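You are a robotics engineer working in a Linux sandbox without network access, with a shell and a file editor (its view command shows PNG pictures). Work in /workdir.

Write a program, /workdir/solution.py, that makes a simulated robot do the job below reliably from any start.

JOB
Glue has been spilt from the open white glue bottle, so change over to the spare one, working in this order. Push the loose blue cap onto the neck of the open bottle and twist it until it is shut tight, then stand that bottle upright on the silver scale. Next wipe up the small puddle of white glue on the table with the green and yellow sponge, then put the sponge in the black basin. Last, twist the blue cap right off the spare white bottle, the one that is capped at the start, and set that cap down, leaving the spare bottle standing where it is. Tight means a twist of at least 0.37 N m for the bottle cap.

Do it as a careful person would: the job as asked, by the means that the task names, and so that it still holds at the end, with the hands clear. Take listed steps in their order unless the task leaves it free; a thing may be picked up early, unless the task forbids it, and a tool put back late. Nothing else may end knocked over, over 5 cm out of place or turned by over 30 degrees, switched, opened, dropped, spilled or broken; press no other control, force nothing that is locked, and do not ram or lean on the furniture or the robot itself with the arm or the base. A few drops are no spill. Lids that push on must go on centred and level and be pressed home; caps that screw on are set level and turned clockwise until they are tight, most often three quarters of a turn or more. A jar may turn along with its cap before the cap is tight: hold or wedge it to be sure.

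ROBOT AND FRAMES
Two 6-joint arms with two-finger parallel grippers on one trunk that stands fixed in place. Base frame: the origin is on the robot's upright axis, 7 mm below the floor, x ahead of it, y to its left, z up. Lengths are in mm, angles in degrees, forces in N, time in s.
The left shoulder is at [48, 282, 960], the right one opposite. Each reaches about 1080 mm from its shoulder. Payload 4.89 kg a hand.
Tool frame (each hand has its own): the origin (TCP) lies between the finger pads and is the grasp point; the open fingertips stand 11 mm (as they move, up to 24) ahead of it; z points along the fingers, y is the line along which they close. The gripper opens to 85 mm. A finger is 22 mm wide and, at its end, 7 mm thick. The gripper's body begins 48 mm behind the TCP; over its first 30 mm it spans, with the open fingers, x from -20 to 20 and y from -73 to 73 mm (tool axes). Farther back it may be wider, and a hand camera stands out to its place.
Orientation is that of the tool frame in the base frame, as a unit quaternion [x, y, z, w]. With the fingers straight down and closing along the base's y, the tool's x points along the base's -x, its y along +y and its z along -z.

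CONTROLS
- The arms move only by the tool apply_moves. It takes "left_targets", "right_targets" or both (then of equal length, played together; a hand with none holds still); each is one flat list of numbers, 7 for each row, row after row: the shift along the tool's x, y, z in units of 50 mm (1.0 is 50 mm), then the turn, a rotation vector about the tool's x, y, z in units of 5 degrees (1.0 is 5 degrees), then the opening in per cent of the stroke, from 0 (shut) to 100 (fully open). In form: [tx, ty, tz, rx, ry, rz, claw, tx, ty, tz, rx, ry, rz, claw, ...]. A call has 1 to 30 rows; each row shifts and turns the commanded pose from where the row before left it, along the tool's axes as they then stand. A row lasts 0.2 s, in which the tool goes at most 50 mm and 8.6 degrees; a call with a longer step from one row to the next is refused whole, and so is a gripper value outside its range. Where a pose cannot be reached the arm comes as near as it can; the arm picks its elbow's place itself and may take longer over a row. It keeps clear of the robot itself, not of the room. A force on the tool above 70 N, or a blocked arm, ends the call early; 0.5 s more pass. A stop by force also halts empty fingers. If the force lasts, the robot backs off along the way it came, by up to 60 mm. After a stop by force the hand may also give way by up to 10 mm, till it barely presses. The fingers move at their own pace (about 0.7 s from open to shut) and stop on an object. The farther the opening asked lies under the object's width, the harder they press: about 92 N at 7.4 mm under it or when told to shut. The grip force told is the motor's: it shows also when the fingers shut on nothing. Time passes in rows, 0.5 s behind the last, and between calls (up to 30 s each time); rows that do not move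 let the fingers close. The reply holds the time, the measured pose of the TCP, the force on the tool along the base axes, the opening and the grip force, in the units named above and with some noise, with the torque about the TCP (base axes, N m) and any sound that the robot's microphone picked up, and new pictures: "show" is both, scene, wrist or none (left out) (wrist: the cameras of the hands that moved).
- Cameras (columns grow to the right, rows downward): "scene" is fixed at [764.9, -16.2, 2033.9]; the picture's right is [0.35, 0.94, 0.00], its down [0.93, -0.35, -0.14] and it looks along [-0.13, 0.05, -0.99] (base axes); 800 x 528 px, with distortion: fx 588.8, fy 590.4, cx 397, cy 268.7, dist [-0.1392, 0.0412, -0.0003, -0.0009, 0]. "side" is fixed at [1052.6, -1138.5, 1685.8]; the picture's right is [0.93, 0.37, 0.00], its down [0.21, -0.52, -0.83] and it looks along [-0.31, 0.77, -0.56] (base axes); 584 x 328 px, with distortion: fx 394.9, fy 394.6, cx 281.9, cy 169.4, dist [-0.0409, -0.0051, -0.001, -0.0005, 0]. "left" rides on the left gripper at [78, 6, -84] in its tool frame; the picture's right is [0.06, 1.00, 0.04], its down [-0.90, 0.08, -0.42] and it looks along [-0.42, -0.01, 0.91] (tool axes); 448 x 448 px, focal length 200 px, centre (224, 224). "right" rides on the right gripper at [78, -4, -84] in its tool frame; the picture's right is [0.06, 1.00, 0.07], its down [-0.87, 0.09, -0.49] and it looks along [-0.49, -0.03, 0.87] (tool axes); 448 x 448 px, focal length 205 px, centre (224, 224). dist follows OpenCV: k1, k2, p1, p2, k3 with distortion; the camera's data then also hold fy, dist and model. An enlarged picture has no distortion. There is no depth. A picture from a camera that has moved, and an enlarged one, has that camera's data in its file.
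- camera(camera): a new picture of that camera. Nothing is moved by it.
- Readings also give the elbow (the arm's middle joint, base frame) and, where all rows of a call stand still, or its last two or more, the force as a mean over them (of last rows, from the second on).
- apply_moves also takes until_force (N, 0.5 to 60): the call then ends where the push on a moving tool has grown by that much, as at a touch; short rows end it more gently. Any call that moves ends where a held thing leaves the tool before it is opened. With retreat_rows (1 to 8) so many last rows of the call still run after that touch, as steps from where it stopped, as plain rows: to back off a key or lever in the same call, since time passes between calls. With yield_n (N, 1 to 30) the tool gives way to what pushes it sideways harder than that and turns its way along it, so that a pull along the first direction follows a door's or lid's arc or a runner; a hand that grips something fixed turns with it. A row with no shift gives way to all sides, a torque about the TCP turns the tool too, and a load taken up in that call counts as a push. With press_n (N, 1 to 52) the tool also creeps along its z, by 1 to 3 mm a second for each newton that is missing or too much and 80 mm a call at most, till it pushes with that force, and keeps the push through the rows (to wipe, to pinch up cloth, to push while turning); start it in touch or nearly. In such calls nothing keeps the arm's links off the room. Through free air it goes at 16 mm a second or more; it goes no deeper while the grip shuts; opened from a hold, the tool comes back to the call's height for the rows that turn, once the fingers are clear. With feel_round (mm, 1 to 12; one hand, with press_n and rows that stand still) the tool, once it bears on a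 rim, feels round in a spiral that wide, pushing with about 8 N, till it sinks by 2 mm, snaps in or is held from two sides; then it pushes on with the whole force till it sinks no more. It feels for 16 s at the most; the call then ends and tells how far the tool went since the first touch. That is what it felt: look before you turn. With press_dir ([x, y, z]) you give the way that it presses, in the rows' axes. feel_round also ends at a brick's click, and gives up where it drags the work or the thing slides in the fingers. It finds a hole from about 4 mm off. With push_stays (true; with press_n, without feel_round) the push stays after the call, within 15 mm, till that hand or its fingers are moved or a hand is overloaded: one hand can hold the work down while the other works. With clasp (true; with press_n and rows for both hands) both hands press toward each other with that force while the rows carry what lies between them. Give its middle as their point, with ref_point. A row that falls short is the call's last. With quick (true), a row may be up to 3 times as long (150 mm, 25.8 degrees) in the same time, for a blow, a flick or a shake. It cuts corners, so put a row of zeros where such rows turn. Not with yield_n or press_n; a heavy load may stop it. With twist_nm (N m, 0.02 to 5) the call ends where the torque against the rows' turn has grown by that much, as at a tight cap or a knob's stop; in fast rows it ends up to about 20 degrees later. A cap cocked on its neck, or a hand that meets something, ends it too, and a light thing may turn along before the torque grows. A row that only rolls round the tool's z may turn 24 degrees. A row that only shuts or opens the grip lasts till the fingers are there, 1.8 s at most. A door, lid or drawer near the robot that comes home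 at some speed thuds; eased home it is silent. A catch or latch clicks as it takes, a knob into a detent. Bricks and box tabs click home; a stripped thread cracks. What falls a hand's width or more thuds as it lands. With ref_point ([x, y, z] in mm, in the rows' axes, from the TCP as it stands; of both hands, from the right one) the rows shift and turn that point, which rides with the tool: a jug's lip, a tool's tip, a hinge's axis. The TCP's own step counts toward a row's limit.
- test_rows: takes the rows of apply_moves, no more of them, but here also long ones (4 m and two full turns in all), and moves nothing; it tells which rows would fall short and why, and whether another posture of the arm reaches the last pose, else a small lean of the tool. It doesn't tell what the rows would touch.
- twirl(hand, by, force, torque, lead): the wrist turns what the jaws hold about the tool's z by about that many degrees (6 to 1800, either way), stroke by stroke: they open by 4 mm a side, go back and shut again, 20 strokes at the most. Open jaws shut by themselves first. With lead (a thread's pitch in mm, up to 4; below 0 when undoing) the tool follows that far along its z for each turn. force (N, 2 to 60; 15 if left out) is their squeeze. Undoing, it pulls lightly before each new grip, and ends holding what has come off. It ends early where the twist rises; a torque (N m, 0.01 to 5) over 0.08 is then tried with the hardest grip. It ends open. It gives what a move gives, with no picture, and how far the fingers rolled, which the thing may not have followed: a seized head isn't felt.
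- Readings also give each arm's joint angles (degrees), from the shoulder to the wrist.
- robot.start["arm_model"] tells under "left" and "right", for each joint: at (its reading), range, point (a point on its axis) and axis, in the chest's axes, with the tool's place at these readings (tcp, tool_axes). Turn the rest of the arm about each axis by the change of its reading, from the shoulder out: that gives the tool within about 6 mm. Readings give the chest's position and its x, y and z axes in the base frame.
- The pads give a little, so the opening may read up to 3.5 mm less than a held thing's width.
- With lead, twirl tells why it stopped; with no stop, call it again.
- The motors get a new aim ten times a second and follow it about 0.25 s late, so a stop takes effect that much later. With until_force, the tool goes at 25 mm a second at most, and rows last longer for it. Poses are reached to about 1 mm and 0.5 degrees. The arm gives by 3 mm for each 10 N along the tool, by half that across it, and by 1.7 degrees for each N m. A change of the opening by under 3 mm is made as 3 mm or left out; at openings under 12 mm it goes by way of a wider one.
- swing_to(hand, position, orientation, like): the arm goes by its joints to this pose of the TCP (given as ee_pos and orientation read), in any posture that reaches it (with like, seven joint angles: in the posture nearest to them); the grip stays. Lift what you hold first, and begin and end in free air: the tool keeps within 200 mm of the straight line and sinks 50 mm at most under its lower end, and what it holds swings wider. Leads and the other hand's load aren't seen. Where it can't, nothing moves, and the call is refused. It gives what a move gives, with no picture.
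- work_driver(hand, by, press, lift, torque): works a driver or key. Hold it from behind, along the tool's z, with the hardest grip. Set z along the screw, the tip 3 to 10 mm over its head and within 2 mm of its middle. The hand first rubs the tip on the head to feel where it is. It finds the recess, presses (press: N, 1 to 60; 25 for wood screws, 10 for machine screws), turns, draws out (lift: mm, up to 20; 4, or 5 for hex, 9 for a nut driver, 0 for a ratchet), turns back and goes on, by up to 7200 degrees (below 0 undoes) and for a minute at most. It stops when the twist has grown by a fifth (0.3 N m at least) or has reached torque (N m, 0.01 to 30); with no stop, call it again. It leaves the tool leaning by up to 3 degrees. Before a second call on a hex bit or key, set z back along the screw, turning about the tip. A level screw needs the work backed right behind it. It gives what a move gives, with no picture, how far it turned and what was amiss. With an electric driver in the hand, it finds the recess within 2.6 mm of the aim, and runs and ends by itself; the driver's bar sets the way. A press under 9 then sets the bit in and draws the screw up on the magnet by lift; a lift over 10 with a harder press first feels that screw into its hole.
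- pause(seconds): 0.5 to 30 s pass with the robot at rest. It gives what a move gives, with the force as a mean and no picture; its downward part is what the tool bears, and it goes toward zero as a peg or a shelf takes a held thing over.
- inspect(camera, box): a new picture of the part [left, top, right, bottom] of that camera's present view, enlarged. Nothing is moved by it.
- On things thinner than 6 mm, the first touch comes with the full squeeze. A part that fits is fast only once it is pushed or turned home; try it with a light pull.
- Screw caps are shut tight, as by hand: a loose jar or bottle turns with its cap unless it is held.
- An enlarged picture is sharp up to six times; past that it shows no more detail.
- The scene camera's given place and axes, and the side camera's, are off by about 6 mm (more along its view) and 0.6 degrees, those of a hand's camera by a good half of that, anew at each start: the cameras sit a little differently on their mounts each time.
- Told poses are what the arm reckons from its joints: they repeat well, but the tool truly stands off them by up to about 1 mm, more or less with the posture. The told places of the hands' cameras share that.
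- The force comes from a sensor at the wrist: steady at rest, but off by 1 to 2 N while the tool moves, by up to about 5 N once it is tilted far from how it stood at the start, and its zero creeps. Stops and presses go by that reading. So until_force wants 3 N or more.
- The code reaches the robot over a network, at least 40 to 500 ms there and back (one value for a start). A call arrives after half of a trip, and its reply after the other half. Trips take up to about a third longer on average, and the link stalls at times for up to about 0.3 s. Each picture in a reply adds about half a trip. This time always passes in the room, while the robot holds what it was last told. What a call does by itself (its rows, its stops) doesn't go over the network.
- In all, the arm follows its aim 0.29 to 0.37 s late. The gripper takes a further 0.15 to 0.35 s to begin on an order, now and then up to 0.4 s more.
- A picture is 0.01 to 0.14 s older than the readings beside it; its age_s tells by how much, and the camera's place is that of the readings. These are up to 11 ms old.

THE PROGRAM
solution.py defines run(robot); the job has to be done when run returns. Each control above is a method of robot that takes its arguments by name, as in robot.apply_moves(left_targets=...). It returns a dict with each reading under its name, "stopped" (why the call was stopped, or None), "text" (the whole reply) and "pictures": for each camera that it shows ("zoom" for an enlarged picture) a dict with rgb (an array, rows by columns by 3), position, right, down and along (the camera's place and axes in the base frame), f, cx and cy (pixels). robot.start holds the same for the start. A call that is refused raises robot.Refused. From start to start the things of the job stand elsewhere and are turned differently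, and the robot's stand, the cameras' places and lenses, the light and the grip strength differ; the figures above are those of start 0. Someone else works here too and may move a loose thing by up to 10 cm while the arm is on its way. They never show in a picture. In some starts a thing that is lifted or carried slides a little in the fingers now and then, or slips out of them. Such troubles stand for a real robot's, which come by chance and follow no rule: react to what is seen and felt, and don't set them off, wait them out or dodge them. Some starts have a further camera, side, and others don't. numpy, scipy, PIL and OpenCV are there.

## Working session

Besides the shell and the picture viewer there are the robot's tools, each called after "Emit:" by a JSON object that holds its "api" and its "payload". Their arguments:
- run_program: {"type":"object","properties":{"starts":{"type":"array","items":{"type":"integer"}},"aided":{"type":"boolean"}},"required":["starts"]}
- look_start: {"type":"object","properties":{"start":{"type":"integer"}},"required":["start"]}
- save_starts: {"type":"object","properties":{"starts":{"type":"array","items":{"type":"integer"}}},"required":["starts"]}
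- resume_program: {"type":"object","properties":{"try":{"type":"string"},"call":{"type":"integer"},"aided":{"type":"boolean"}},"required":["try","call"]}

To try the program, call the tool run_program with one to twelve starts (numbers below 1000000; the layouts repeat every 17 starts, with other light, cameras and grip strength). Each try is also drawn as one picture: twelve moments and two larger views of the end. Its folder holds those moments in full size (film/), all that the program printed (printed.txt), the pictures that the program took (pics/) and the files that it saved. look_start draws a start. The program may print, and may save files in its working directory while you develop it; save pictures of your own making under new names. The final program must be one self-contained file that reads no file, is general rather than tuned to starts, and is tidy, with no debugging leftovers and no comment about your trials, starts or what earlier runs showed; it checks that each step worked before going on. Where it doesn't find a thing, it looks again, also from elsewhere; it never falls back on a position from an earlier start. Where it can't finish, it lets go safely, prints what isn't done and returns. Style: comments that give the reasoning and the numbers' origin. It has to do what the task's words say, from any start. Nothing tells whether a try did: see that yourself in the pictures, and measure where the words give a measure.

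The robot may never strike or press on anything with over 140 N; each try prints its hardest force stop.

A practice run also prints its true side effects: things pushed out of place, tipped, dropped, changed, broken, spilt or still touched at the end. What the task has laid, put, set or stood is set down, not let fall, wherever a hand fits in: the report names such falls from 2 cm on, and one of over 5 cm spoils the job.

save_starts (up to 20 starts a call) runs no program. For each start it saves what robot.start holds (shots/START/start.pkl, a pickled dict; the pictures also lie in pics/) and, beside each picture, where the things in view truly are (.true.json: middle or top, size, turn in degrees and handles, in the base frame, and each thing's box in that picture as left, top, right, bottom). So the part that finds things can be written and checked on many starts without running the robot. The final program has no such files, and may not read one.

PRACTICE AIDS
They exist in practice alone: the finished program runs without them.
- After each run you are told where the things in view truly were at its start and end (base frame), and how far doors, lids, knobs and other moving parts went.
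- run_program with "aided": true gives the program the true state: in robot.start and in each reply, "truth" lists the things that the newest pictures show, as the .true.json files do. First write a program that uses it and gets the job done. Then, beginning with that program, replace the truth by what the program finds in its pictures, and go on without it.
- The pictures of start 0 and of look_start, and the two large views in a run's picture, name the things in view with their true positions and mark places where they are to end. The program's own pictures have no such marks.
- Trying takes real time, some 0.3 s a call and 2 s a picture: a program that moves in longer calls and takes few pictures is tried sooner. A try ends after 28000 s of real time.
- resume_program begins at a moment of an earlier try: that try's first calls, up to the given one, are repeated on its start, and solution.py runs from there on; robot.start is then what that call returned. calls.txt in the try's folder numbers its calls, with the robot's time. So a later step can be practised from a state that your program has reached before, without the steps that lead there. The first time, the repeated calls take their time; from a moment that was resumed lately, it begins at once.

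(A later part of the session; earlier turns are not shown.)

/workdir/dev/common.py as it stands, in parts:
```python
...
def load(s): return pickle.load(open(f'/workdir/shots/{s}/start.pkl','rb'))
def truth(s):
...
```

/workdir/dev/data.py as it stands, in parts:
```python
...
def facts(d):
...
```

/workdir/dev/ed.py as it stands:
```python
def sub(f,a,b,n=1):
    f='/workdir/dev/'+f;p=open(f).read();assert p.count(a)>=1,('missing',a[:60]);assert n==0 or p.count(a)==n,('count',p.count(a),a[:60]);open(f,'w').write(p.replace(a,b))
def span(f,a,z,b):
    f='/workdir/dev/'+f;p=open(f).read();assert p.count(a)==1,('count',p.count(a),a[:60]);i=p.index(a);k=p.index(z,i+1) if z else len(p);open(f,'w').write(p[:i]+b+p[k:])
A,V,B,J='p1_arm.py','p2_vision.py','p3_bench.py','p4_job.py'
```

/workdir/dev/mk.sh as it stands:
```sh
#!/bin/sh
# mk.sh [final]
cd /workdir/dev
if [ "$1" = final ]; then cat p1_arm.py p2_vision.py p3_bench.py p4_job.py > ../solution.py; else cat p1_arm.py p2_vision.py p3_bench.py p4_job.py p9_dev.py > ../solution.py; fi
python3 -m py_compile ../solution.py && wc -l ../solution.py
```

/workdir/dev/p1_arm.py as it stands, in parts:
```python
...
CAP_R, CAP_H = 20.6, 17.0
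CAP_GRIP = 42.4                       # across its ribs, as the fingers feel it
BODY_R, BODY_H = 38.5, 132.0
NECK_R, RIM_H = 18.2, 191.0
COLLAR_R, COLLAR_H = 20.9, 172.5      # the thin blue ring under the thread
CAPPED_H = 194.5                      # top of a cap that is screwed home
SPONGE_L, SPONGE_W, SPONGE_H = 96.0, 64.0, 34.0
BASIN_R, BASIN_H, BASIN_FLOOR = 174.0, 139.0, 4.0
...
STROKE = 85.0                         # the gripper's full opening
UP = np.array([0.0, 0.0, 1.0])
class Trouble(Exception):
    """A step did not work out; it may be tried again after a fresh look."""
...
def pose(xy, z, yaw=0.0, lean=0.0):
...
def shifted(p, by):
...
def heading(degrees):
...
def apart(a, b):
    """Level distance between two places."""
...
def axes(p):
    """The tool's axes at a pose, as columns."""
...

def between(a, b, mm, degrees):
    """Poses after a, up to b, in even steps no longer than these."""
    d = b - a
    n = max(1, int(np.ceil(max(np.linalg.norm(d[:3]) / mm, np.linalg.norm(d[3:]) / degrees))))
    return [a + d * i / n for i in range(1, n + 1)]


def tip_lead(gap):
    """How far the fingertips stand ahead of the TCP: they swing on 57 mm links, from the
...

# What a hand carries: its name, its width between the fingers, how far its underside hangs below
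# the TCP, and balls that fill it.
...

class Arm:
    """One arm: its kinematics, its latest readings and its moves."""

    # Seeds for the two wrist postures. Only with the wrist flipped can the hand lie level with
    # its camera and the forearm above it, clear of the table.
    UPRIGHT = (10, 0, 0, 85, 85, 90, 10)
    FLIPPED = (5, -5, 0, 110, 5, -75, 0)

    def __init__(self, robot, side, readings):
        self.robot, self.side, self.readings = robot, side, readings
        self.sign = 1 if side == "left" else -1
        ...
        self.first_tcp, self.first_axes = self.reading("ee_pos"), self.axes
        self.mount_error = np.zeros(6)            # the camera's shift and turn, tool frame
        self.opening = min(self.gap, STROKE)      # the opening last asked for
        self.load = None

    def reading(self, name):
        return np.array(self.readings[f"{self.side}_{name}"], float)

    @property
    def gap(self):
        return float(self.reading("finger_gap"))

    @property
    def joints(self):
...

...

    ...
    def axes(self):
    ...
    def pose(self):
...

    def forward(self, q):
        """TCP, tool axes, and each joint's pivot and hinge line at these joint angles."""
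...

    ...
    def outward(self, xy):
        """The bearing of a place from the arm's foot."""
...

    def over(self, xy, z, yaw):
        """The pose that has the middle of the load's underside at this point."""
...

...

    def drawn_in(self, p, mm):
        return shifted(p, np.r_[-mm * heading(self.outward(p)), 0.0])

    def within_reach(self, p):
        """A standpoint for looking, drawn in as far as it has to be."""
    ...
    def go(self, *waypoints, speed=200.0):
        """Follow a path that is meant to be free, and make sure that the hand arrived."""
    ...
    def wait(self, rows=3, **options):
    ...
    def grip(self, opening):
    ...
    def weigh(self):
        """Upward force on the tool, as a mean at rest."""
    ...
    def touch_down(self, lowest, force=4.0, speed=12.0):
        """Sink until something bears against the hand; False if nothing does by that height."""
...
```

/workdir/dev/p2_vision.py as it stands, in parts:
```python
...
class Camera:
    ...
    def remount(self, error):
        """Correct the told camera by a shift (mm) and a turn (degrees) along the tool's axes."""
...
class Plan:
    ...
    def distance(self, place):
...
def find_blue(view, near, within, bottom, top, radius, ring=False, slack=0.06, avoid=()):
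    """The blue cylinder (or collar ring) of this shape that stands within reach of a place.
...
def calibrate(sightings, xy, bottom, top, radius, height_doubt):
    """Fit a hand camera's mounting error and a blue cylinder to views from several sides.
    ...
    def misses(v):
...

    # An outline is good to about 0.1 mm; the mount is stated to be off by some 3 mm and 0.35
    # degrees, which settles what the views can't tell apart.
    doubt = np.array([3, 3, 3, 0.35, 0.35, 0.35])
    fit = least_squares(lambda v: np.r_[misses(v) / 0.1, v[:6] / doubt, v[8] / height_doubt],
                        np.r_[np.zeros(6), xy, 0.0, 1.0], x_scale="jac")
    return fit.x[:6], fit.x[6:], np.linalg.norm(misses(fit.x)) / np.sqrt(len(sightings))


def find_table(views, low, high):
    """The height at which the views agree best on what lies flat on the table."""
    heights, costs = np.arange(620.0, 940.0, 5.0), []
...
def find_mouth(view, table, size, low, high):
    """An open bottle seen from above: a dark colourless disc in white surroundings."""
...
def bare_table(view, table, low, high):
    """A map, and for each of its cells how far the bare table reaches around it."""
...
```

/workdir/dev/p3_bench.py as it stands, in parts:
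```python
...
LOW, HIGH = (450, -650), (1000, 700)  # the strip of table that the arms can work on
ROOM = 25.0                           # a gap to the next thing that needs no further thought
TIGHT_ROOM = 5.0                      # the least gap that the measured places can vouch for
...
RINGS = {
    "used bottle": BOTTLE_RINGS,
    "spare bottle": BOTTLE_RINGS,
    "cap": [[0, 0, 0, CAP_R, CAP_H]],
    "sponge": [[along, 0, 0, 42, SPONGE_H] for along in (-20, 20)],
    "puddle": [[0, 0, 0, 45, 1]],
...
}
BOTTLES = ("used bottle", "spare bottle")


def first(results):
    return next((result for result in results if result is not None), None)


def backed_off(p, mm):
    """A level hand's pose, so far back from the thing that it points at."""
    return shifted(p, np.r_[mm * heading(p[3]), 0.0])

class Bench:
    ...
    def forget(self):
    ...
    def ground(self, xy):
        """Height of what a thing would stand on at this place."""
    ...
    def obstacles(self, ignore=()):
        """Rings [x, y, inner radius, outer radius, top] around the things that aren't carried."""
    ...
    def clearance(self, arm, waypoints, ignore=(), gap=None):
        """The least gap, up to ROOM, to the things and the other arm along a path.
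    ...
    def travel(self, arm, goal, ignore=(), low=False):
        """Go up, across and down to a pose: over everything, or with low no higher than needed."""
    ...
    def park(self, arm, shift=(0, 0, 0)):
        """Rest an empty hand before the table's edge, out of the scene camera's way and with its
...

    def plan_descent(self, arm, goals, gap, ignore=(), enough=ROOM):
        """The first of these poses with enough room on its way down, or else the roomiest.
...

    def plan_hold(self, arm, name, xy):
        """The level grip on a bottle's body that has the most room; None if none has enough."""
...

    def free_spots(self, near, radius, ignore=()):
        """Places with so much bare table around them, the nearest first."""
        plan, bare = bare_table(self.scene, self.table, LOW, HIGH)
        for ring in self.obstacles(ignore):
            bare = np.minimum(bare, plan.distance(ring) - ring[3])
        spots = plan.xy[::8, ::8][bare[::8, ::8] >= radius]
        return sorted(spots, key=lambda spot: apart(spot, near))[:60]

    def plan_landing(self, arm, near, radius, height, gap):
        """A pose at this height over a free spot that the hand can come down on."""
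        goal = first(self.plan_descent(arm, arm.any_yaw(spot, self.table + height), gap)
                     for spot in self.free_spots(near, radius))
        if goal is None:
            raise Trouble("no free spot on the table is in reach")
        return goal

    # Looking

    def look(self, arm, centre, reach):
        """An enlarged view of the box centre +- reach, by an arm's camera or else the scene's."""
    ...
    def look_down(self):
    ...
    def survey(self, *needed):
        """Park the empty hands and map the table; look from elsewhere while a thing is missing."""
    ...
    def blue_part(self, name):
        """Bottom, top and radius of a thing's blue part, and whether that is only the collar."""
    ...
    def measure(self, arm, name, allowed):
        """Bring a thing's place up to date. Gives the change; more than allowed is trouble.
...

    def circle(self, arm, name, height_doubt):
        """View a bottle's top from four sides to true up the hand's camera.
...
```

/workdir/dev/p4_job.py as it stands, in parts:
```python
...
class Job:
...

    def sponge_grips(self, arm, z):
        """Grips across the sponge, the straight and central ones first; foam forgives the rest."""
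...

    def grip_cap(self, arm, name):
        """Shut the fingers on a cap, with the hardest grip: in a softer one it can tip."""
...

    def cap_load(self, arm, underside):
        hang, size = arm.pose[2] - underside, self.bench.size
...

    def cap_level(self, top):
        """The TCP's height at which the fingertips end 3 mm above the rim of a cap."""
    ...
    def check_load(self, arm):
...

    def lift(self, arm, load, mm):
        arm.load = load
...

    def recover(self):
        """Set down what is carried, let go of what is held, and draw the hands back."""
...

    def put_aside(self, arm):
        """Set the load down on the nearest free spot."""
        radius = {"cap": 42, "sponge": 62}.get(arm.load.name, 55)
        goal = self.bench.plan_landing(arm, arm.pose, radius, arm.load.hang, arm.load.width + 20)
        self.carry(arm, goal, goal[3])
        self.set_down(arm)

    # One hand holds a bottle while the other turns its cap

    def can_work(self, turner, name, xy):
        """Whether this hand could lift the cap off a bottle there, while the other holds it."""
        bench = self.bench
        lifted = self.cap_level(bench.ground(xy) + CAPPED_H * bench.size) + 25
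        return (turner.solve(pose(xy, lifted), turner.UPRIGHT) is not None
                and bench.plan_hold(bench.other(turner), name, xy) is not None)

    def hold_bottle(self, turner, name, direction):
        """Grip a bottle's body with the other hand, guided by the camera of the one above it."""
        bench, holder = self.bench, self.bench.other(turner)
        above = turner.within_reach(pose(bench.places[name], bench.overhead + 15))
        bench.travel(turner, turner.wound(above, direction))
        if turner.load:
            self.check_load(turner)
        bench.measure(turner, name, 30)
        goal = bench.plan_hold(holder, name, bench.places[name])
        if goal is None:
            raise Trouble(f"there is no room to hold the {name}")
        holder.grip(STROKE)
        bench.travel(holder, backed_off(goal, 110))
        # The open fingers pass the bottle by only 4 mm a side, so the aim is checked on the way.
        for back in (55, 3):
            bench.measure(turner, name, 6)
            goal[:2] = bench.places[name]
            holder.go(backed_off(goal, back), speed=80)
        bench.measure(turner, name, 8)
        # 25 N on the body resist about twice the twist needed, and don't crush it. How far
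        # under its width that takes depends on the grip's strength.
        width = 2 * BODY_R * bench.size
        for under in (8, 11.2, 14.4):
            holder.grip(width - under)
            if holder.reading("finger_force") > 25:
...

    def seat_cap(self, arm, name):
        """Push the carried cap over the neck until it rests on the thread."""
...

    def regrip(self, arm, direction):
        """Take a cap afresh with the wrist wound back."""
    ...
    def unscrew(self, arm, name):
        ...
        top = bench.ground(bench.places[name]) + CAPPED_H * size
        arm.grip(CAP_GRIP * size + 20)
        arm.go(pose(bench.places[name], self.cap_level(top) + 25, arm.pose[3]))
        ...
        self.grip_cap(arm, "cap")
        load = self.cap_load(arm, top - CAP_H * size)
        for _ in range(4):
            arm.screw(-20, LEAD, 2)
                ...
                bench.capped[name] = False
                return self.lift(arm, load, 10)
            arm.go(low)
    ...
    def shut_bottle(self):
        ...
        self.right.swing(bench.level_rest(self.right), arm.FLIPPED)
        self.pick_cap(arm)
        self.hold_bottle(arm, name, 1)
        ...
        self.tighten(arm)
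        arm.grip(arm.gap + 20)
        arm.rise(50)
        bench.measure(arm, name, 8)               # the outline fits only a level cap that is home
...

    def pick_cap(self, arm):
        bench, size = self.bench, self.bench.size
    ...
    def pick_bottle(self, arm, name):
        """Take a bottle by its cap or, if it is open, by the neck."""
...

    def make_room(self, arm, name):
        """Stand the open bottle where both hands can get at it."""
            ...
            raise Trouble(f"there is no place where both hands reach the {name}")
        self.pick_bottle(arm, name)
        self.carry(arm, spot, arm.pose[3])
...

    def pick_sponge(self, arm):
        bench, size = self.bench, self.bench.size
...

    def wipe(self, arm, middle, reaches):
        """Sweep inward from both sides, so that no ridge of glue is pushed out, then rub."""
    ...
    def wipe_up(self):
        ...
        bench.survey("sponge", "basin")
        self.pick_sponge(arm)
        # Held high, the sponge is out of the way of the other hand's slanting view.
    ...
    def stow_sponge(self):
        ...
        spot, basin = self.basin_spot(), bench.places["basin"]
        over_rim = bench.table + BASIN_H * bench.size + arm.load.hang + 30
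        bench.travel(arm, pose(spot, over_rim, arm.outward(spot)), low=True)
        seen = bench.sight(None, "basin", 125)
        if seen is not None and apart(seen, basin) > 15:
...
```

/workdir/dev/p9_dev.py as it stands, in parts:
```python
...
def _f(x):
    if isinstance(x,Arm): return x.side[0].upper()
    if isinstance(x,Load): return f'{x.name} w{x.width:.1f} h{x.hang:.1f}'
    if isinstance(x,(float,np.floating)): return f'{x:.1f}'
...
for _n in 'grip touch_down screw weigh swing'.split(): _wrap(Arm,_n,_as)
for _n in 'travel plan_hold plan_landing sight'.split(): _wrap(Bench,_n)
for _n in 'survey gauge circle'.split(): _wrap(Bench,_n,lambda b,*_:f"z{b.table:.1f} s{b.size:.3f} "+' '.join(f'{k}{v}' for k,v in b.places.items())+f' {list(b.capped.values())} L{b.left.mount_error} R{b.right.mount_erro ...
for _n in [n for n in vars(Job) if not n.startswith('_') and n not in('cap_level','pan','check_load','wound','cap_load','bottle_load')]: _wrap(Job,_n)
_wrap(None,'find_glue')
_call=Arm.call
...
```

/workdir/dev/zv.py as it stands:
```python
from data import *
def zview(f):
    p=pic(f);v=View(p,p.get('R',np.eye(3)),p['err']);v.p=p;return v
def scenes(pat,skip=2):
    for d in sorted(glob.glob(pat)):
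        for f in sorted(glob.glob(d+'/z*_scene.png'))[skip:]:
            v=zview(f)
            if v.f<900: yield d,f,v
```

```bash
cd /workdir && python3 - <<'E'
import sys; sys.path.insert(0,'dev')
from ed import *
span(V,"    # An outline is good to about 0.1 mm; the mount","def find_table",'''    # An outline is good to about 0.1 mm; the mount is stated to be off by some 3 mm and 0.35
    # degrees, which settles what the views can't tell apart. The size is known as well as the
    # bottle's height is.
    guess = np.r_[np.zeros(6), xy, 0.0, 1.0]
    doubt = np.array([3, 3, 5, 0.35, 0.35, 0.35, 50, 50, height_doubt, height_doubt / CAPPED_H])
    fit = least_squares(lambda v: np.r_[misses(v) / 0.1, (v - guess) / doubt], guess, x_scale="jac")
    return fit.x[:6], fit.x[6:], np.linalg.norm(misses(fit.x)) / np.sqrt(len(sightings))


''')
E
cat > /tmp/st3.py <<'E'
import sys,re,glob,numpy as np
sys.path.insert(0,'/workdir/dev')
from zv import *
for d in sys.argv[1:]:
    F=facts(d);T=open(d+'/log.txt').read();s=F['s'];z=F['z0']
    if '] seat_cap' not in T: continue
    out=[]
    for side,key,(b,t,r,ring) in (('R','spare',(COLLAR_H-1,CAPPED_H,CAP_R,False)),('L','open',(COLLAR_H-1,COLLAR_H+1,COLLAR_R,True))):
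        S=[]
        for tag in re.findall(r'pic (z\d+_\w+)',T.split('] circle '+side)[1].split('= z')[0]):
            v=zview(f'{d}/{tag}.png');f=find_blue(v,F[key],30,z+b*s,z+t*s,r*s,ring,slack=0.2)
            if f: S.append((v,f[1]))
        e,fit,miss=calibrate(S,F[key]+3,z+b*s,z+t*s,r*s,0.6)
        out.append(f"{e[2]:4.1f} {fit[:2]-F[key]} k{fit[3]:.3f} m{miss:.2f}")
    P=[]
    for tag in re.findall(r'pic (z\d+_left)',T.split('] pick_cap')[1].split('] hold_bottle')[0])[:3]:
        v=zview(f'{d}/{tag}.png');v.remount(e);f=find_blue(v,F['cap'],25,z,z+CAP_H*s,CAP_R*s,slack=0.2)
        P.append((f[0][:2]-F['cap'])@heading(v.p['tcp'][3]))
    print(d[-11:],*out,np.array(P),f"r {f[0][2]/s:.2f}")
E
python3 /tmp/st3.py runs/018_* runs/019_*
```

```text
018_start35  3.6 [-0.5  0. ] k1.000 m0.27  2.9 [-0.3 -0. ] k1.001 m0.11 [-0.1 -0.3 -1. ] r 20.11
018_start36  2.9 [0.2 0.2] k0.999 m0.22  3.1 [ 0.1 -0.3] k1.000 m0.15 [ 0.9 -0.3 -0.7] r 20.58
018_start37  0.7 [-0.   0.6] k0.999 m0.22 -3.2 [0.3 0.6] k0.999 m0.12 [-0.  -0.8 -1.2] r 20.56
018_start39  3.1 [-0.5  0.3] k1.000 m0.27  0.2 [ 0.2 -0.2] k1.000 m0.14 [ 0.2 -0.4 -0.5] r 20.56
018_start40  3.2 [ 0.1 -0.6] k0.999 m0.26  2.6 [ 0.3 -0.1] k1.000 m0.13 [-1.2 -0.9 -1.2] r 20.27
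018_start41 -0.1 [-0.1  0.1] k1.000 m0.25  4.8 [-0.1  0. ] k1.000 m0.16 [-0.5 -0.2 -0.5] r 20.58
018_start43  2.7 [ 0.8 -0.3] k1.000 m0.25 -4.0 [-0.5  0. ] k1.000 m0.17 [-1.2  0.1 -0. ] r 20.30
018_start44  3.6 [-0.2  0.7] k0.999 m0.25  4.1 [0.5 0.4] k1.000 m0.13 [ 0.9  0.2 -0. ] r 20.53
018_start45 -7.9 [-0.2 -0.1] k0.998 m0.27  4.4 [-0.7  0.6] k1.000 m0.13 [-1.2 -0.5 -0.8] r 20.22
018_start46  1.0 [-0.2  0.4] k0.999 m0.24 -1.8 [0.2 0.8] k1.000 m0.14 [ 0.4 -0.1 -0.5] r 20.24
019_start35  3.7 [-0.6  0. ] k0.999 m0.27  2.7 [-0.6 -0.1] k1.000 m0.12 [-0.3 -0.  -0.3] r 20.17
019_start41  0.4 [-0.   0.1] k0.999 m0.27  4.8 [-0.1  0. ] k1.000 m0.15 [-0.9 -0.4 -0.8] r 20.51
019_start48 -2.7 [-0.6  1. ] k1.000 m0.25  6.5 [0.1 0.1] k1.000 m0.12 [-0.2 -0.5 -0.6] r 20.22
019_start50 -4.9 [-0.5  0. ] k0.999 m0.25  0.4 [-0.5 -0.2] k1.000 m0.11 [-0.   0.1 -0.2] r 20.61
019_start55  0.5 [ 0.6 -0.1] k0.999 m0.23  4.0 [0.6 0.4] k0.999 m0.16 [-0.1 -0.1 -0.4] r 20.28
019_start59 -0.4 [0.1 0.1] k0.999 m0.25  1.4 [ 0.7 -0.1] k0.999 m0.14 [-0.2 -0.5 -0.8] r 20.40
019_start66  1.6 [-0.2 -0.3] k0.999 m0.24  2.5 [0.3 0. ] k1.000 m0.11 [-0.2 -0.8 -0.5] r 20.38
```

```bash
cd /workdir && cat > /tmp/st4.py <<'E'
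import sys,re,glob,numpy as np
sys.path.insert(0,'/workdir/dev')
from data import *
np.set_printoptions(precision=0)
for n in range(17):
    F=facts(f'start{n}');s=F['s']
    pud=''
    for d in glob.glob('runs/01[5-9]*'):
        if int(d.split('start')[1])%17==n:
            m=re.findall(r'puddle(\[[^\]]*\])',open(d+'/log.txt').read()) if glob.glob(d+'/log.txt') else []
            if m: pud=m[0]
    print(n,f"{s:.3f}",*[F[k] for k in('open','spare','cap','sponge','basin','scale')],pud)
for t in truth(0): print({k:v for k,v in t.items() if k in('name','centre','top','size','yaw')})
E
python3 /tmp/st4.py
```

```text
0 1.000 [795.  79.] [ 800. -118.] [643. 183.] [ 667. -118.    3.] [ 729. -420.] [738. 368.   7.] 
1 1.004 [740. 214.] [809. -71.] [636. 249.] [693. -99.  28.] [ 709. -346.] [754. 405.  10.] [672.  80.]
2 0.870 [690. 164.] [ 709. -101.] [611. 209.] [578. -70. -31.] [ 642. -331.] [724. 315. -11.] [636.  46.]
3 0.876 [699. 129.] [ 660. -154.] [604. 151.] [708. -15.  84.] [ 606. -379.] [678. 283.   1.] [606.  -6.]
4 1.000 [814. 275.] [798. -15.] [637. 306.] [668. -61. -39.] [ 741. -299.] [720. 485.   4.] [680. 122.]
5 0.992 [717. 201.] [ 798. -134.] [621. 217.] [662. -88.  46.] [ 711. -373.] [696. 372.   9.] [654.  46.]
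6 1.004 [735.  92.] [755. -54.] [583. 269.] [648. -42. -10.] [ 686. -318.] [661. 464.   0.] [616. 102.]
7 0.964 [773.  96.] [ 658. -137.] [649. 141.] [753. -60. -80.] [ 624. -442.] [744. 302.  12.] [642. -26.]
8 0.990 [757.  46.] [746. -67.] [640. 237.] [604. -76.  85.] [ 659. -381.] [729. 395. -20.] [650.  52.]
9 1.000 [760. 207.] [685. -81.] [586. 241.] [543. -89. -79.] [ 635. -347.] [669. 427.  18.] [604.  74.]
10 0.873 [684. 193.] [763. -58.] [591. 216.] [656. -78.  -1.] [ 695. -314.] [663. 365.  -7.] [632.  66.]
11 0.978 [725. 167.] [769. -75.] [626. 228.] [ 638. -100.   75.] [ 681. -368.] [730. 415.  12.] [648.  62.]
12 0.958 [753. 113.] [ 809. -153.] [654. 161.] [ 699. -178.  -30.] [ 701. -429.] [752. 340.  -1.] [684.  -8.]
13 0.906 [703. 271.] [765. 103.] [620. 273.] [650.  -1. -42.] [ 685. -259.] [710. 422. -15.] [656. 124.]
14 0.984 [775. 118.] [ 720. -139.] [632. 199.] [597. -93.  -5.] [ 654. -391.] [732. 373.   3.] [650.  26.]
15 0.876 [795. 252.] [764. 119.] [635. 267.] [650.  -7.  -4.] [ 697. -250.] [708. 448.  21.] [660. 118.]
16 0.876 [819. 177.] [764. -62.] [679. 206.] [ 658. -102.   23.] [ 723. -326.] [773. 337.   4.] [694.  56.]
{'name': 'glue bottle', 'centre': [795.0, 79.0, 918.0], 'size': [77.0, 77.0, 191.0], 'yaw': 118.0}
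{'name': 'kitchen scale pan', 'top': [757.0, 370.0, 842.0], 'size': [157.0, 150.0], 'yaw': -83.0}
{'name': 'sponge', 'centre': [667.0, -118.0, 839.0]}
{'name': 'black basin', 'top': [729.0, -420.0, 826.0], 'size': [150.0, 150.0], 'yaw': -79.0}
{'name': 'glue bottle', 'centre': [800.0, -118.0, 918.0], 'size': [77.0, 77.0, 191.0], 'yaw': 16.0}
{'name': 'kitchen scale tare button', 'centre': [654.0, 298.0, 843.0]}
{'name': 'bottle cap', 'centre': [643.0, 183.0, 831.0], 'size': [42.0, 42.0, 17.0], 'yaw': -142.0}
{'name': 'glue bottle', 'centre': [795.0, 79.0, 918.0], 'size': [77.0, 77.0, 191.0], 'yaw': 118.0}
{'name': 'kitchen scale pan', 'top': [757.0, 370.0, 842.0], 'size': [157.0, 150.0], 'yaw': -83.0}
{'name': 'sponge', 'centre': [667.0, -118.0, 839.0]}
{'name': 'black basin', 'top': [729.0, -420.0, 826.0], 'size': [150.0, 150.0], 'yaw': -79.0}
{'name': 'glue bottle', 'centre': [800.0, -118.0, 918.0], 'size': [77.0, 77.0, 191.0], 'yaw': 16.0}
{'name': 'kitchen scale tare button', 'centre': [654.0, 298.0, 843.0]}
{'name': 'bottle cap', 'centre': [643.0, 183.0, 831.0], 'size': [42.0, 42.0, 17.0], 'yaw': -142.0}
{'name': 'glue bottle', 'centre': [795.0, 79.0, 918.0], 'size': [77.0, 77.0, 191.0], 'yaw': 118.0}
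{'name': 'kitchen scale pan', 'top': [757.0, 370.0, 842.0], 'size': [157.0, 150.0], 'yaw': -83.0}
{'name': 'sponge', 'centre': [667.0, -118.0, 839.0]}
{'name': 'black basin', 'top': [729.0, -420.0, 826.0], 'size': [150.0, 150.0], 'yaw': -79.0}
{'name': 'glue bottle', 'centre': [800.0, -118.0, 918.0], 'size': [77.0, 77.0, 191.0], 'yaw': 16.0}
{'name': 'kitchen scale tare button', 'centre': [654.0, 298.0, 843.0]}
{'name': 'bottle cap', 'centre': [643.0, 183.0, 831.0], 'size': [42.0, 42.0, 17.0], 'yaw': -142.0}
{'name': 'glue bottle', 'centre': [795.0, 79.0, 918.0], 'size': [77.0, 77.0, 191.0], 'yaw': 118.0}
{'name': 'kitchen scale pan', 'top': [757.0, 370.0, 842.0], 'size': [157.0, 150.0], 'yaw': -83.0}
{'name': 'sponge', 'centre': [667.0, -118.0, 839.0]}
{'name': 'black basin', 'top': [729.0, -420.0, 826.0], 'size': [150.0, 150.0], 'yaw': -79.0}
{'name': 'glue bottle', 'centre': [800.0, -118.0, 918.0], 'size': [77.0, 77.0, 191.0], 'yaw': 16.0}
{'name': 'kitchen scale tare button', 'centre': [654.0, 298.0, 843.0]}
{'name': 'bottle cap', 'centre': [643.0, 183.0, 831.0], 'size': [42.0, 42.0, 17.0], 'yaw': -142.0}
```

View /workdir/start0/pics/000_scene.png

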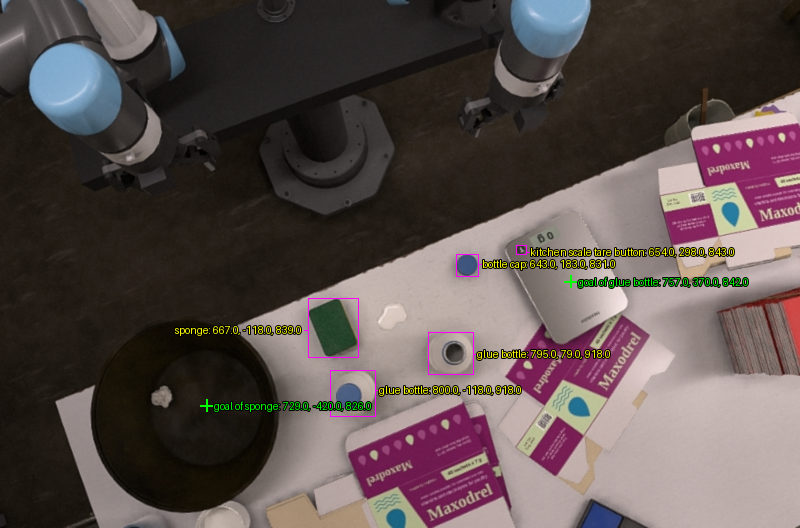

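```bash
cd /workdir && cp -r dev /tmp/dev_bak1 && python3 - <<'E'
import sys; sys.path.insert(0,'dev')
from ed import *
sub(A,'''def between(a, b, mm, degrees):''','''def placing(point, xy, z, yaw, lean):
    """The pose that has this point of the tool frame at a place."""
    p = pose(xy, z, yaw, lean)
    return shifted(p, -axes(p) @ point)


def between(a, b, mm, degrees):''')
span(A,"# What a hand carries:","\n\nclass Arm",'''# What a hand carries: its name, its width between the fingers, the lean at which it is upright,
# and (in the tool frame) the middle of its underside and balls that fill it.
Load = collections.namedtuple("Load", "name width lean foot balls")
''')
span(A,"    def over(self, xy, z, yaw):","    def drawn_in",'''    def yaws(self, xy):
        """Every way to turn the hand over a place, the least twisted first."""
        return [self.outward(xy) + by for by in sorted(range(-135, 136, 15), key=abs)]

    def over(self, xy, z, yaw):
        """The pose that has the load's foot at this point, or the TCP of an empty hand."""
        if self.load:
            return placing(self.load.foot, xy, z, yaw, self.load.lean)
        return pose(xy, z, yaw)

''')
sub(A,'''    def forward(self, q):''','''    @property
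    def foot(self):
        return self.reading("ee_pos") + self.axes @ self.load.foot

    def forward(self, q):''')

sub(B,'''BOTTLES = ("used bottle", "spare bottle")
''','''BOTTLES = ("used bottle", "spare bottle")

# Balls [along, across, up, radius] that fill the things that get carried.
BALLS = {
    "used bottle": [[0, 0, up, BODY_R] for up in (40, 70, 100, 130)]
                   + [[*heading(angle) * (BODY_R - 8), 10, 12] for angle in range(0, 360, 45)],
    "cap": [[0, 0, CAP_H, CAP_R + 2]],
    "sponge": [[along, across, 17, 19] for along in (-34, 0, 34) for across in (-18, 18)],
}
''')
span(B,"    def plan_descent(","    def plan_hold",'''    def plan_descent(self, arm, goals, gap, ignore=()):
        """The first of these poses with good room on its way down, or else the roomiest.

        None if even that one is too tight.
        """
        best = TIGHT_ROOM - 2, None
        for goal in goals:
            room = self.clearance(arm, [goal, shifted(goal, UP * 45)], ignore, gap)
            if room > best[0] + 2:
                best = room, goal
            if room > ROOM / 2:
                break
        return best[1]

''')
span(B,"    def free_spots(","    # Looking",'''    def free_spots(self, near, radius, ignore=()):
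        """Places with so much bare table around them, the nearest first."""
        plan, bare = bare_table(self.scene, self.table, LOW, HIGH)
        for ring in self.obstacles(ignore):
            # The hand widens toward the wrist, so tall things need a wider berth.
            bare = np.minimum(bare, plan.distance(ring) - ring[3] - (ring[4] - self.table) / 4)
        spots = plan.xy[::6, ::6][bare[::6, ::6] >= radius]
        return sorted(spots, key=lambda spot: apart(spot, near))[:60]

    def plan_landing(self, arm, near, radius, gap):
        """A pose in which the hand or its load comes down on a free spot of the table."""
        z = self.table + (0 if arm.load else tip_lead(gap))
        goal = first(self.plan_descent(arm, [arm.over(xy, z, yaw) for yaw in arm.yaws(xy)], gap)
                     for spare in (20, 10, 0) for xy in self.free_spots(near, radius + spare))
        if goal is None:
            raise Trouble("no free spot on the table is in reach")
        return goal

''')
span(B,"    def circle(self, arm, name, height_doubt):",None,'''    def circle(self, arm, name):
        """View a bottle's top from four sides; gives each view with the blue part's outline."""
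        xy, (bottom, top, radius, ring) = self.places[name], self.blue_part(name)
        out, sightings = arm.outward(xy), []
        for yaw, up, back in ((0, 90, 65), (90, 55, 15), (-90, 55, 15), (0, 50, 15)):
            stand = pose(xy, self.table + CAPPED_H * self.size + up, out + yaw)
            self.travel(arm, arm.within_reach(arm.drawn_in(stand, back)), low=bool(sightings))
            for within in (20, 125):
                view = self.look(arm, [*xy, top], (within + 25, within + 25, 12))
                found = find_blue(view, xy, within + 10, bottom, top, radius, ring, slack=0.2)
                if found:
                    self.places[name] = xy = found[0][:2]
                    sightings.append((view, found[1]))
                    break
        if len(sightings) < 3:
            raise Trouble(f"the {arm.side} camera can't make out the {name}")
        return sightings

    def true_up(self, arm, name, sightings, height_doubt):
        """Fit a hand's camera and a bottle's place to views of its blue part.

        Gives the rise and the size factor of that part over what was assumed.
        """
        error, fit, miss = calibrate(sightings, self.places[name], *self.blue_part(name)[:3],
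                                     height_doubt)
        if miss > 0.8 or np.abs(error[:3]).max() > 20:
            raise Trouble(f"the views of the {name} disagree")
        arm.mount_error, self.places[name] = error, fit[:2]
        return fit[2:]

    def feel(self, arm, expected):
        """The height at which the fingertips meet a surface that they should meet at this pose."""
        self.travel(arm, shifted(expected, UP * 25), low=True)
        if not arm.touch_down(expected[2] - 20, force=5, speed=10):
            raise Trouble("the fingers felt nothing at the height that was seen")
        height = arm.pose[2] - tip_lead(arm.gap)
        arm.rise(30)
        self.park(arm)
        return height

    def gauge(self):
        """Find everything, and true up the cameras, the things' size and the table's height."""
        left, right, (used, spare) = self.left, self.right, BOTTLES
        self.forget()
        self.survey(used, spare)
        collar = self.circle(left, used)
        rise, factor = self.true_up(left, used, collar, 30)
        self.table += rise + COLLAR_H * self.size * (1 - factor)
        self.size *= factor
        self.park(left)
        neck = self.places[used]
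        mouth = find_mouth(self.look_down(), self.table, self.size, neck - 80, neck + 80)
        if mouth is None or apart(mouth, neck) > 45:
            raise Trouble("the scene camera and the hand's camera disagree")
        self.scene_error[:2] = neck - mouth
        self.survey(*RINGS)

        # Views from above can't tell a low table from a camera that sits high. Two light
        # touches give both its height and a bottle's to about half a millimetre.
        for arm in self.arms:
            arm.grip(15)
        table = self.feel(left, self.plan_landing(left, self.places["cap"], 15, 15))
        cap = self.circle(right, spare)
        top = self.feel(right, pose(self.places[spare], table + CAPPED_H * self.size + tip_lead(15),
                                    right.pose[3]))
        self.table, self.size = table, (top - table) / CAPPED_H
        self.true_up(left, used, collar, 0.6)
        self.true_up(right, spare, cap, 0.6)
''')

span(J,"    def sponge_grips(","    def grip_cap(",'''    def grips(self, arm, name, height, width, lean):
        """Poses in which the fingers reach down to this height of a thing, the best first."""
        place, tips = self.bench.places[name], UP * tip_lead(width)
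        z = self.bench.ground(place) + height + 11 * abs(heading(lean)[1])    # 22 mm wide fingers
        if name != "sponge":
            return [placing(tips, place, z, yaw, lean) for yaw in arm.yaws(place)]
        # Foam forgives a grip that is a little askew or off its middle.
        ways = sorted(place[2] + [-180, 0, 180], key=lambda way: abs(way - arm.outward(place)))
        options = sorted(itertools.product((0, -10, 10, -20, 20), (0, -8, 8, -16, 16)),
                         key=np.linalg.norm)
        return [placing(tips, place[:2] + along * heading(place[2]), z, way + skew, lean)
                for along, skew in options for way in ways[:2]]

    def approach(self, arm, name, height, width, gap):
        """Come down around a thing with open fingers, looking again on the way."""
        bench = self.bench
        xy = bench.places[name]
        bench.travel(arm, arm.within_reach(pose(xy, bench.overhead + 10, arm.outward(xy))))
        bench.measure(arm, name, 30)
        goal = first(bench.plan_descent(arm, self.grips(arm, name, height, width, lean), gap, [name])
                     for lean in (0, 15, -15, 30, -30))
        if goal is None:
            raise Trouble(f"there is no room to grip the {name}")
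        arm.grip(gap)
        bench.travel(arm, shifted(goal, UP * 45), [name])
        goal[:2] += bench.measure(arm, name, 10)
        arm.go(shifted(goal, UP * 25))
        if arm.touch_down(goal[2], force=6, speed=25):
            raise Trouble(f"the fingers met something on their way around the {name}")
        bench.measure(arm, name, 12 if name == "sponge" else 4)

''')
span(J,"    def cap_load(","    def cap_level","")
span(J,"    def lift(","    def recover",'''    def lift(self, arm, name, foot, mm):
        """Raise a gripped thing, given the point that it stands on."""
        lean = 5 * round(arm.pose[4] / 5)
        foot = (foot - arm.pose[:3]) @ arm.axes * [1, 0, 1]       # the fingers have centred it
        balls = np.array(BALLS[name]) * self.bench.size
        balls[:, :3] = foot + balls[:, :3] @ axes(pose([0, 0], 0, 0, lean))
        arm.load = Load(name, arm.gap, lean, foot, balls)
        arm.rise(mm, speed=60)
        self.check_load(arm)

    def carry(self, arm, xy, yaw):
        """Bring the load, no higher than it has to go, to just above a place."""
        self.bench.travel(arm, arm.over(xy, self.bench.ground(xy) + 18, yaw), low=True)
        self.check_load(arm)

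    def set_down(self, arm):
        """Lower the load until it rests, then let go and rise clear of it."""
        load, bench, (x, y, z) = arm.load, self.bench, arm.foot
        if not arm.touch_down(arm.pose[2] - z + bench.ground(arm.foot) - 12):
            raise Trouble(f"nothing took the {load.name}'s weight")
        bench.places[load.name] = np.array([x, y, arm.pose[3]] if load.name == "sponge" else [x, y])
        arm.load = None
        self.dropped.discard(load.name)
        arm.grip(self.wide(load.name))
        arm.rise(50)

''')
span(J,"    def put_aside(","    # One hand holds",'''    def put_aside(self, arm):
        """Set the load down on the nearest free spot."""
        name = arm.load.name
        radius = {"cap": CAP_R, "sponge": SPONGE_L / 2}.get(name, BODY_R)
        goal = self.bench.plan_landing(arm, arm.foot, radius, self.wide(name))
        self.bench.travel(arm, shifted(goal, UP * 18), low=True)
        self.check_load(arm)
        self.set_down(arm)

    def take(self, arm, name):
        """Grip a thing from above and lift it; a bottle by its cap, or by its bare neck."""
        bench, size = self.bench, self.bench.size
        if name == "sponge":                      # half way up its sides, well above the glue
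            self.approach(arm, name, 0.4 * SPONGE_H * size, 0.65 * SPONGE_W * size)
            arm.grip(0.65 * SPONGE_W * size)
        else:                                     # down to 3 mm above a cap's rim
            rim = 0 if name == "cap" else (CAPPED_H - CAP_H) * size
            self.approach(arm, name, rim + 3, CAP_GRIP * size)
            empty = arm.weigh()
            if bench.capped.get(name, True):
                self.grip_cap(arm, name)
            else:
                arm.grip(2 * NECK_R * size - 8)
        xy = bench.places[name][:2]
        # The squeezed sponge bulges by about 3 mm.
        self.lift(arm, name, np.r_[xy, bench.ground(xy) - 3 * (name == "sponge")], 20)
        if name in BOTTLES and arm.weigh() > empty - 1:           # it weighs some 3 to 4 N
            arm.load = None
            raise Trouble(f"the {name} did not come up with the hand")

    def pick(self, arm, name):
        """Get a thing into an upright hand; from a tight spot it is first moved into the open."""
        self.take(arm, name)
        if arm.load.lean:
            self.put_aside(arm)
            self.take(arm, name)
        if arm.load.lean:
            raise Trouble(f"there is no room for a straight grip on the {name}")

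''')
sub(J,'''    def grips(self''','''    def wide(self, name):
        """An opening that passes a thing with 10 mm to spare on each side."""
        return min(STROKE, (SPONGE_W if name == "sponge" else CAP_GRIP) * self.bench.size + 20)

    def grips(self''')
sub(J,'''    def approach(self, arm, name, height, width, gap):
        """Come down around a thing with open fingers, looking again on the way."""
        bench = self.bench
''','''    def approach(self, arm, name, height, width):
        """Come down around a thing with open fingers, looking again on the way."""
        bench, gap = self.bench, self.wide(name)
''')
span(J,"    def pick_cap(","    def make_room","")
span(J,"    def pick_sponge(","    def wipe(","")
sub(J,"self.pick_cap(arm)",'self.pick(arm, "cap")',0)
sub(J,"self.pick_sponge(arm)",'self.pick(arm, "sponge")',0)
sub(J,"self.pick_bottle(arm, name)",'self.take(arm, name)',0)
span(J,"    def seat_cap(","    def regrip",'''    def sight_cap(self, arm):
        """See how the cap sits in the hand: the fingers centre it one way only, and it may slide."""
        bench, foot, size = self.bench, arm.foot, self.bench.size
        view = bench.look(arm, foot, (40, 40, 20))
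        found = find_blue(view, foot, 25, foot[2], foot[2] + CAP_H * size, CAP_R * size, slack=0.2)
        if not found:
            raise Trouble("the cap does not sit straight in the fingers")
        # How large it looks tells how far along the line of sight it is.
        x, y, radius = found[0]
        foot = view.origin + ([x, y, foot[2]] - view.origin) * CAP_R * size / radius
        arm.load = arm.load._replace(foot=(foot - arm.pose[:3]) @ arm.axes * [1, 0, 1])

    def seat_cap(self, arm, name):
        """Push the carried cap over the neck until it rests on the thread."""
        bench, size, xy = self.bench, self.bench.size, self.bench.places[name]
        rim = bench.ground(xy) + RIM_H * size
        for height in (20, 10):
            arm.go(arm.over(xy, rim + height, arm.pose[3]), speed=100)
            self.check_load(arm)
            self.sight_cap(arm)
        # A cap that goes over the neck sinks 10 mm below the rim; one that rides on it doesn't.
        touched = arm.touch_down(arm.pose[2] - 30, force=5)
        for push in (12, 25, 45):
            if arm.foot[2] > rim - 5.5 * size:
                arm.wait(3, press_n=push, feel_round=5)
        if not touched or arm.foot[2] > rim - 5.5 * size:
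            arm.rise(40)
            raise Trouble("the cap would not go onto the neck")
        slid = arm.pose[2] - self.cap_level(arm.foot[2] + CAP_H * size)
        arm.load, bench.capped[name] = None, True
        del bench.places["cap"]
        self.dropped.discard("cap")
        if slid > 4:
            arm.grip(self.wide("cap"))
            arm.rise(-slid, speed=40)
            self.grip_cap(arm, "cap")

''')
sub(J,'''        load = self.cap_load(arm, top - CAP_H * size)
''','''        hang = arm.pose[2] - top + CAP_H * size
''')
sub(J,"return self.lift(arm, load, 10)",'return self.lift(arm, "cap", arm.pose[:3] - UP * hang, 10)')
sub(J,"arm.grip(CAP_GRIP * size + 20)",'arm.grip(self.wide("cap"))')
sub(J,"        arm.grip(arm.gap + 20)\n",'        arm.grip(self.wide("cap"))\n')
sub(J,'''        over_rim = bench.table + BASIN_H * bench.size + arm.load.hang + 30
        bench.travel(arm, pose(spot, over_rim, arm.outward(spot)), low=True)
''','''        over_rim = bench.table + BASIN_H * bench.size + 30
        bench.travel(arm, arm.over(spot, over_rim, arm.outward(spot)), low=True)
''')
E
dev/mk.sh; grep -n "hang\b" dev/p*.py; sed -i "s/ h{x.hang:.1f}/ f{x.foot}/" dev/p9_dev.py; sed -i "s/for _n in 'survey gauge circle'/for _n in 'survey gauge circle true_up'/; s/for _n in 'travel plan_hold plan_landing sight'/for _n in 'travel plan_hold plan_landing sight feel'/; s/not in('cap_level',/not in('cap_level','wide','grips','sight_cap',/" dev/p9_dev.py; sed -i "s/^_wrap(None,'find_glue')/_wrap(None,'find_glue');_wrap(Job,'sight_cap',lambda j,a:_f(a.load))/" dev/p9_dev.py; dev/mk.sh
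```

```text
1562 ../solution.py
dev/p4_job.py:303:        hang = arm.pose[2] - top + CAP_H * size
dev/p4_job.py:311:                return self.lift(arm, "cap", arm.pose[:3] - UP * hang, 10)
dev/p9_dev.py:8:    if isinstance(x,Load): return f'{x.name} w{x.width:.1f} h{x.hang:.1f}'
1562 ../solution.py
```

```bash
cd /workdir && python3 - <<'E'
import sys; sys.path.insert(0,'dev')
from ed import *
sub(J,'''        for height in (20, 10):
            arm.go(arm.over(xy, rim + height, arm.pose[3]), speed=100)
            self.check_load(arm)
            self.sight_cap(arm)
''','''        self.check_load(arm)
        self.sight_cap(arm)
        arm.go(arm.over(xy, rim + 15, arm.pose[3]), speed=100)
        self.check_load(arm)
''')
sub(J,"arm.touch_down(arm.pose[2] - 30, force=5)","arm.touch_down(arm.pose[2] - 35, force=5)")
E
dev/mk.sh
```

```text
1562 ../solution.py
```

Emit:
{"api": "run_program", "payload": {"starts": [47], "aided": true}}

```text
start 47: the program ran to its end; ended at 634 s after 281 calls; force stops 0; side effects: none; picture: runs/020_start47/film.png
truly, at the start (base frame, mm): glue bottle middle [703.0, 271.0, 816.0], turned -171.0 degrees; kitchen scale pan top [727.0, 418.0, 748.0], turned -105.0 degrees; sponge middle [650.0, -1.0, 745.0]; black basin top [685.0, -259.0, 733.0], turned -92.0 degrees; glue bottle middle [765.0, 103.0, 816.0], turned 24.0 degrees; kitchen scale tare button middle [615.0, 392.0, 748.0], slid to -0.0 (shut 0.0, open 2.0); bottle cap middle [765.0, 103.0, 898.0], turned 24.0 degrees; outer dust flap middle [605.0, 690.0, 830.0], turned to 0.0 degrees (shut 0.0, open 90.0); bottle cap middle [620.0, 273.0, 737.0], turned -100.0 degrees; kitchen scale middle [710.0, 422.0, 739.0], turned -105.0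 degrees; outer side panel middle [674.0, 679.0, 830.0], turned to 180.0 degrees (shut 180.0, open 90.0); basin middle [685.0, -259.0, 793.0], turned -92.0 degrees; outer bottom flap middle [737.0, 664.0, 830.0], turned to 0.0 degrees (shut 0.0, open 90.0); tuck flap middle [797.0, 376.0, 730.0], turned to -0.0 degrees (shut 0.0, open 90.0); crumpled tissue middle [627.0, -317.0, 745.0], turned -92.0 degrees; back bottom flap middle [759.0, 733.0, 828.0], turned to -0.0 degrees (shut 0.0, open 90.0)
truly, at the end (base frame, mm): glue bottle middle [730.0, 417.0, 834.0], turned -174.0 degrees; kitchen scale pan top [726.0, 418.0, 748.0], turned -104.0 degrees; sponge middle [696.0, -252.0, 749.0]; black basin top [685.0, -259.0, 733.0], turned -92.0 degrees; glue bottle middle [766.0, 103.0, 816.0], turned 24.0 degrees; bottle cap middle [729.0, 417.0, 916.0], turned 163.0 degrees
truly, parts that move: kitchen scale tare button slides from 0 (shut) to 2 (open) mm: -0 at the start, -0 to -0 on the way, -0 at the end; outer dust flap turns from 0 (shut) to 90 (open) degrees: 0 at the start, 0 to 0 on the way, 0 at the end; outer side panel turns from 180 (shut) to 90 (open) degrees: 180 at the start, 180 to 180 on the way, 180 at the end; outer bottom flap turns from 0 (shut) to 90 (open) degrees: 0 at the start, 0 to 0 on the way, 0 at the end; tuck flap turns from 0 (shut) to 90 (open) degrees: -0 at the start, -1.2 to -0 on the way, -1.2 at the end; back bottom flap turns from 0 (shut) to 90 (open) degrees: -0 at the start, -0 to -0 on the way, -0 at the end; tuck flap turns from 0 (shut) to 90 (open) degrees: -0 at the start, -1.2 to -0 on the way, -1.2 at the end; lid panel turns from 0 (shut) to -90 (open) degrees: 0.4 at the start, 0.4 to 0.5 on the way, 0.5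 at the end
Done: find the things
Done: cap the open bottle
Trying to stand it on the scale: the left hand did not arrive (stopped in row 10 (left hand): the held thing left the tool; the commanded pose is now the measured one)
Done: stand it on the scale
Done: wipe up the glue
Done: put the sponge in the basin
Done: take the spare bottle's cap off and set it down
t 629.9 calls 281 cpu 13
```

```bash
cd /workdir && python3 dev/chk.py runs/020_*; awk '/\] weigh_bottle/{f=1} f{print} /\] wipe_up/{exit}' runs/020_start47/log.txt | cut -c1-200 | grep -v "^ *pic\|holds" | head -70; grep -n "put_aside\|plan_landing" -A1 runs/020_start47/log.txt | cut -c1-150
```

```text
020_start47 dz -0.4 ds 1.000 open   1 spare   5 cap   3 sponge   3 scale   2 basin   3 turn 275 Mz 0.88 n6 ff 78.4 wipes 2 last ()
[102] weigh_bottle
 [102] survey used bottle scale
  [102] travel L [ 490.  300. 1230.  -20.   33.]
  [106] sight None basin 40
   -> [ 685. -260.]
  = z729.6 s0.906 scale[711.2 423.3 -16. ] basin[ 685. -260.] sponge[649.1   1.  -42.8] spare bottle[764.2 105.6] used bottle[703.5 271.9] puddle[656. 124.] [True, True] L[ 2.9  2.1 -3.5 -0.   0.1 -0.
 [107] take L used bottle
  [107] approach L used bottle 163.9 38.4
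   [107] travel L [703.5 271.9 979.  -13.    0. ]
   [108] sight L used bottle 20
    -> [702.9 271.5]
   [109] grip 58.4
    = p[703.9 271.6 979.4 -12.9   0.2] F[0.  0.8 0.3] Mz -0.01 gap 58.8 ff 0.0 t 247.7
   [110] travel L [702.9 271.5 961.1 -13.    0. ] (used bottle)
   [111] sight L used bottle 20
    -> [702.6 271.8]
   [113] touch_down 916.1 force=6 speed=25
    -> False
    = p[703.  271.4 915.9 -12.9  -0.3] F[0.4 0.5 0.2] Mz 0.0 gap 58.8 ff 0.0 t 254.3
   [114] sight L used bottle 20
    -> [702.4 271.8]
  [115] weigh
   -> 0.4
   = p[703.  271.4 916.  -12.9  -0.3] F[0.3 0.5 0.4] Mz 0.0 gap 58.8 ff 0.1 t 256.8
  [116] grip_cap L used bottle
   [116] grip 0
    = p[703.  271.4 916.1 -12.9  -0.3] F[0.4 0.6 0.8] Mz 0.01 gap 37.9 ff 82.5 t 258.8
  [117] lift L used bottle [702.4 271.8 729.6] 20
      truth[118] glue bottle [704.0, 272.0, 836.0] -172.0 1
      truth[118] bottle cap [703.0, 272.0, 918.0] 165.0 1
    -> True
  [118] weigh
      truth[119] glue bottle [704.0, 272.0, 835.0] -172.0 1
   -> -4.3
   = p[702.8 271.3 935.5 -12.7  -0. ] F[ 0.2  1.1 -4.3] Mz -0.02 gap 37.9 ff 82.7 t 262.2
 [119] carry L [727.7 418.5] -12.7
  [119] travel L [727.4 418.6 952.2 -12.7   0. ] low=True
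     say: stopped in row 10 (left hand): the held thing left the tool
      truth[120] glue bottle [716.0, 345.0, 834.0] -174.0 0
      truth[120] bottle cap [716.0, 344.0, 916.0] 163.0 0
   !! Trouble('the left hand did not arrive (stopped in row 10 (left hand): the held thing left the tool; the commanded pose is now the measured one)')
  !! Trouble('the left hand did not arrive (stopped in row 10 (left hand): the held thing left the tool; the commanded pose is now the measured one)')
 !! Trouble('the left hand did not arrive (stopped in row 10 (left hand): the held thing left the tool; the commanded pose is now the measured one)')
[120] recover
  -> False
  -> False
[120] weigh_bottle
 [120] survey used bottle scale
  [120] travel L [ 490.  300. 1230.  -20.   33.]
  [124] sight None basin 40
   -> [ 685. -260.]
  = z729.6 s0.906 scale[711.2 421.3 -16. ] basin[ 685. -260.] sponge[649.1   1.  -43. ] spare bottle[764.2 105.6] used bottle[719.4 345.1] puddle[656. 124.] cap[965.2 415.9] [True, True] L[ 2.9  2.1 -
 [125] take L used bottle
  [125] approach L used bottle 163.9 38.4
   [125] travel L [719.4 345.1 979.   -6.5   0. ]
   [126] sight L used bottle 20
    -> [714.7 344.4]
   [127] grip 58.4
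    = p[720.2 343.6 979.4  -6.7   0.1] F[ 0.2  0.7 -0.4] Mz 0.01 gap 58.0 ff 0.1 t 279.6
   [128] travel L [714.7 344.4 979.2  -6.6   0. ] (used bottle)
   [129] sight L used bottle 20
    -> [714.5 344.6]
   [131] touch_down 934.2 force=6 speed=25
    -> False
    = p[714.4 344.4 934.3  -6.5  -0. ] F[ 0.5  0.4 -0.2] Mz 0.01 gap 58.0 ff 0.2 t 286.2
   [132] sight L used bottle 20
    -> [714.3 344.7]
  [133] weigh
   -> -0.1
   = p[714.4 344.5 934.2  -6.5  -0. ] F[ 0.2  0.3 -0.1] Mz 0.01 gap 58.0 ff 0.1 t 288.8
46: [26] plan_landing L [621.3 274.7] 15 15
47-  -> [618.  202.  755.  -21.3   0. ]
--
127:  [60] put_aside L
128:   [60] plan_landing L [618.7 272.6 749.1] 20.6 58.4
129-    -> [613.1 203.9 757.  -21.3  15. ]
--
623:  [271] put_aside R
624:   [271] plan_landing R [765.5 103.6 918. ] 20.6 58.4
625-    -> [713.9 201.8 754.8  58.6   0. ]
```

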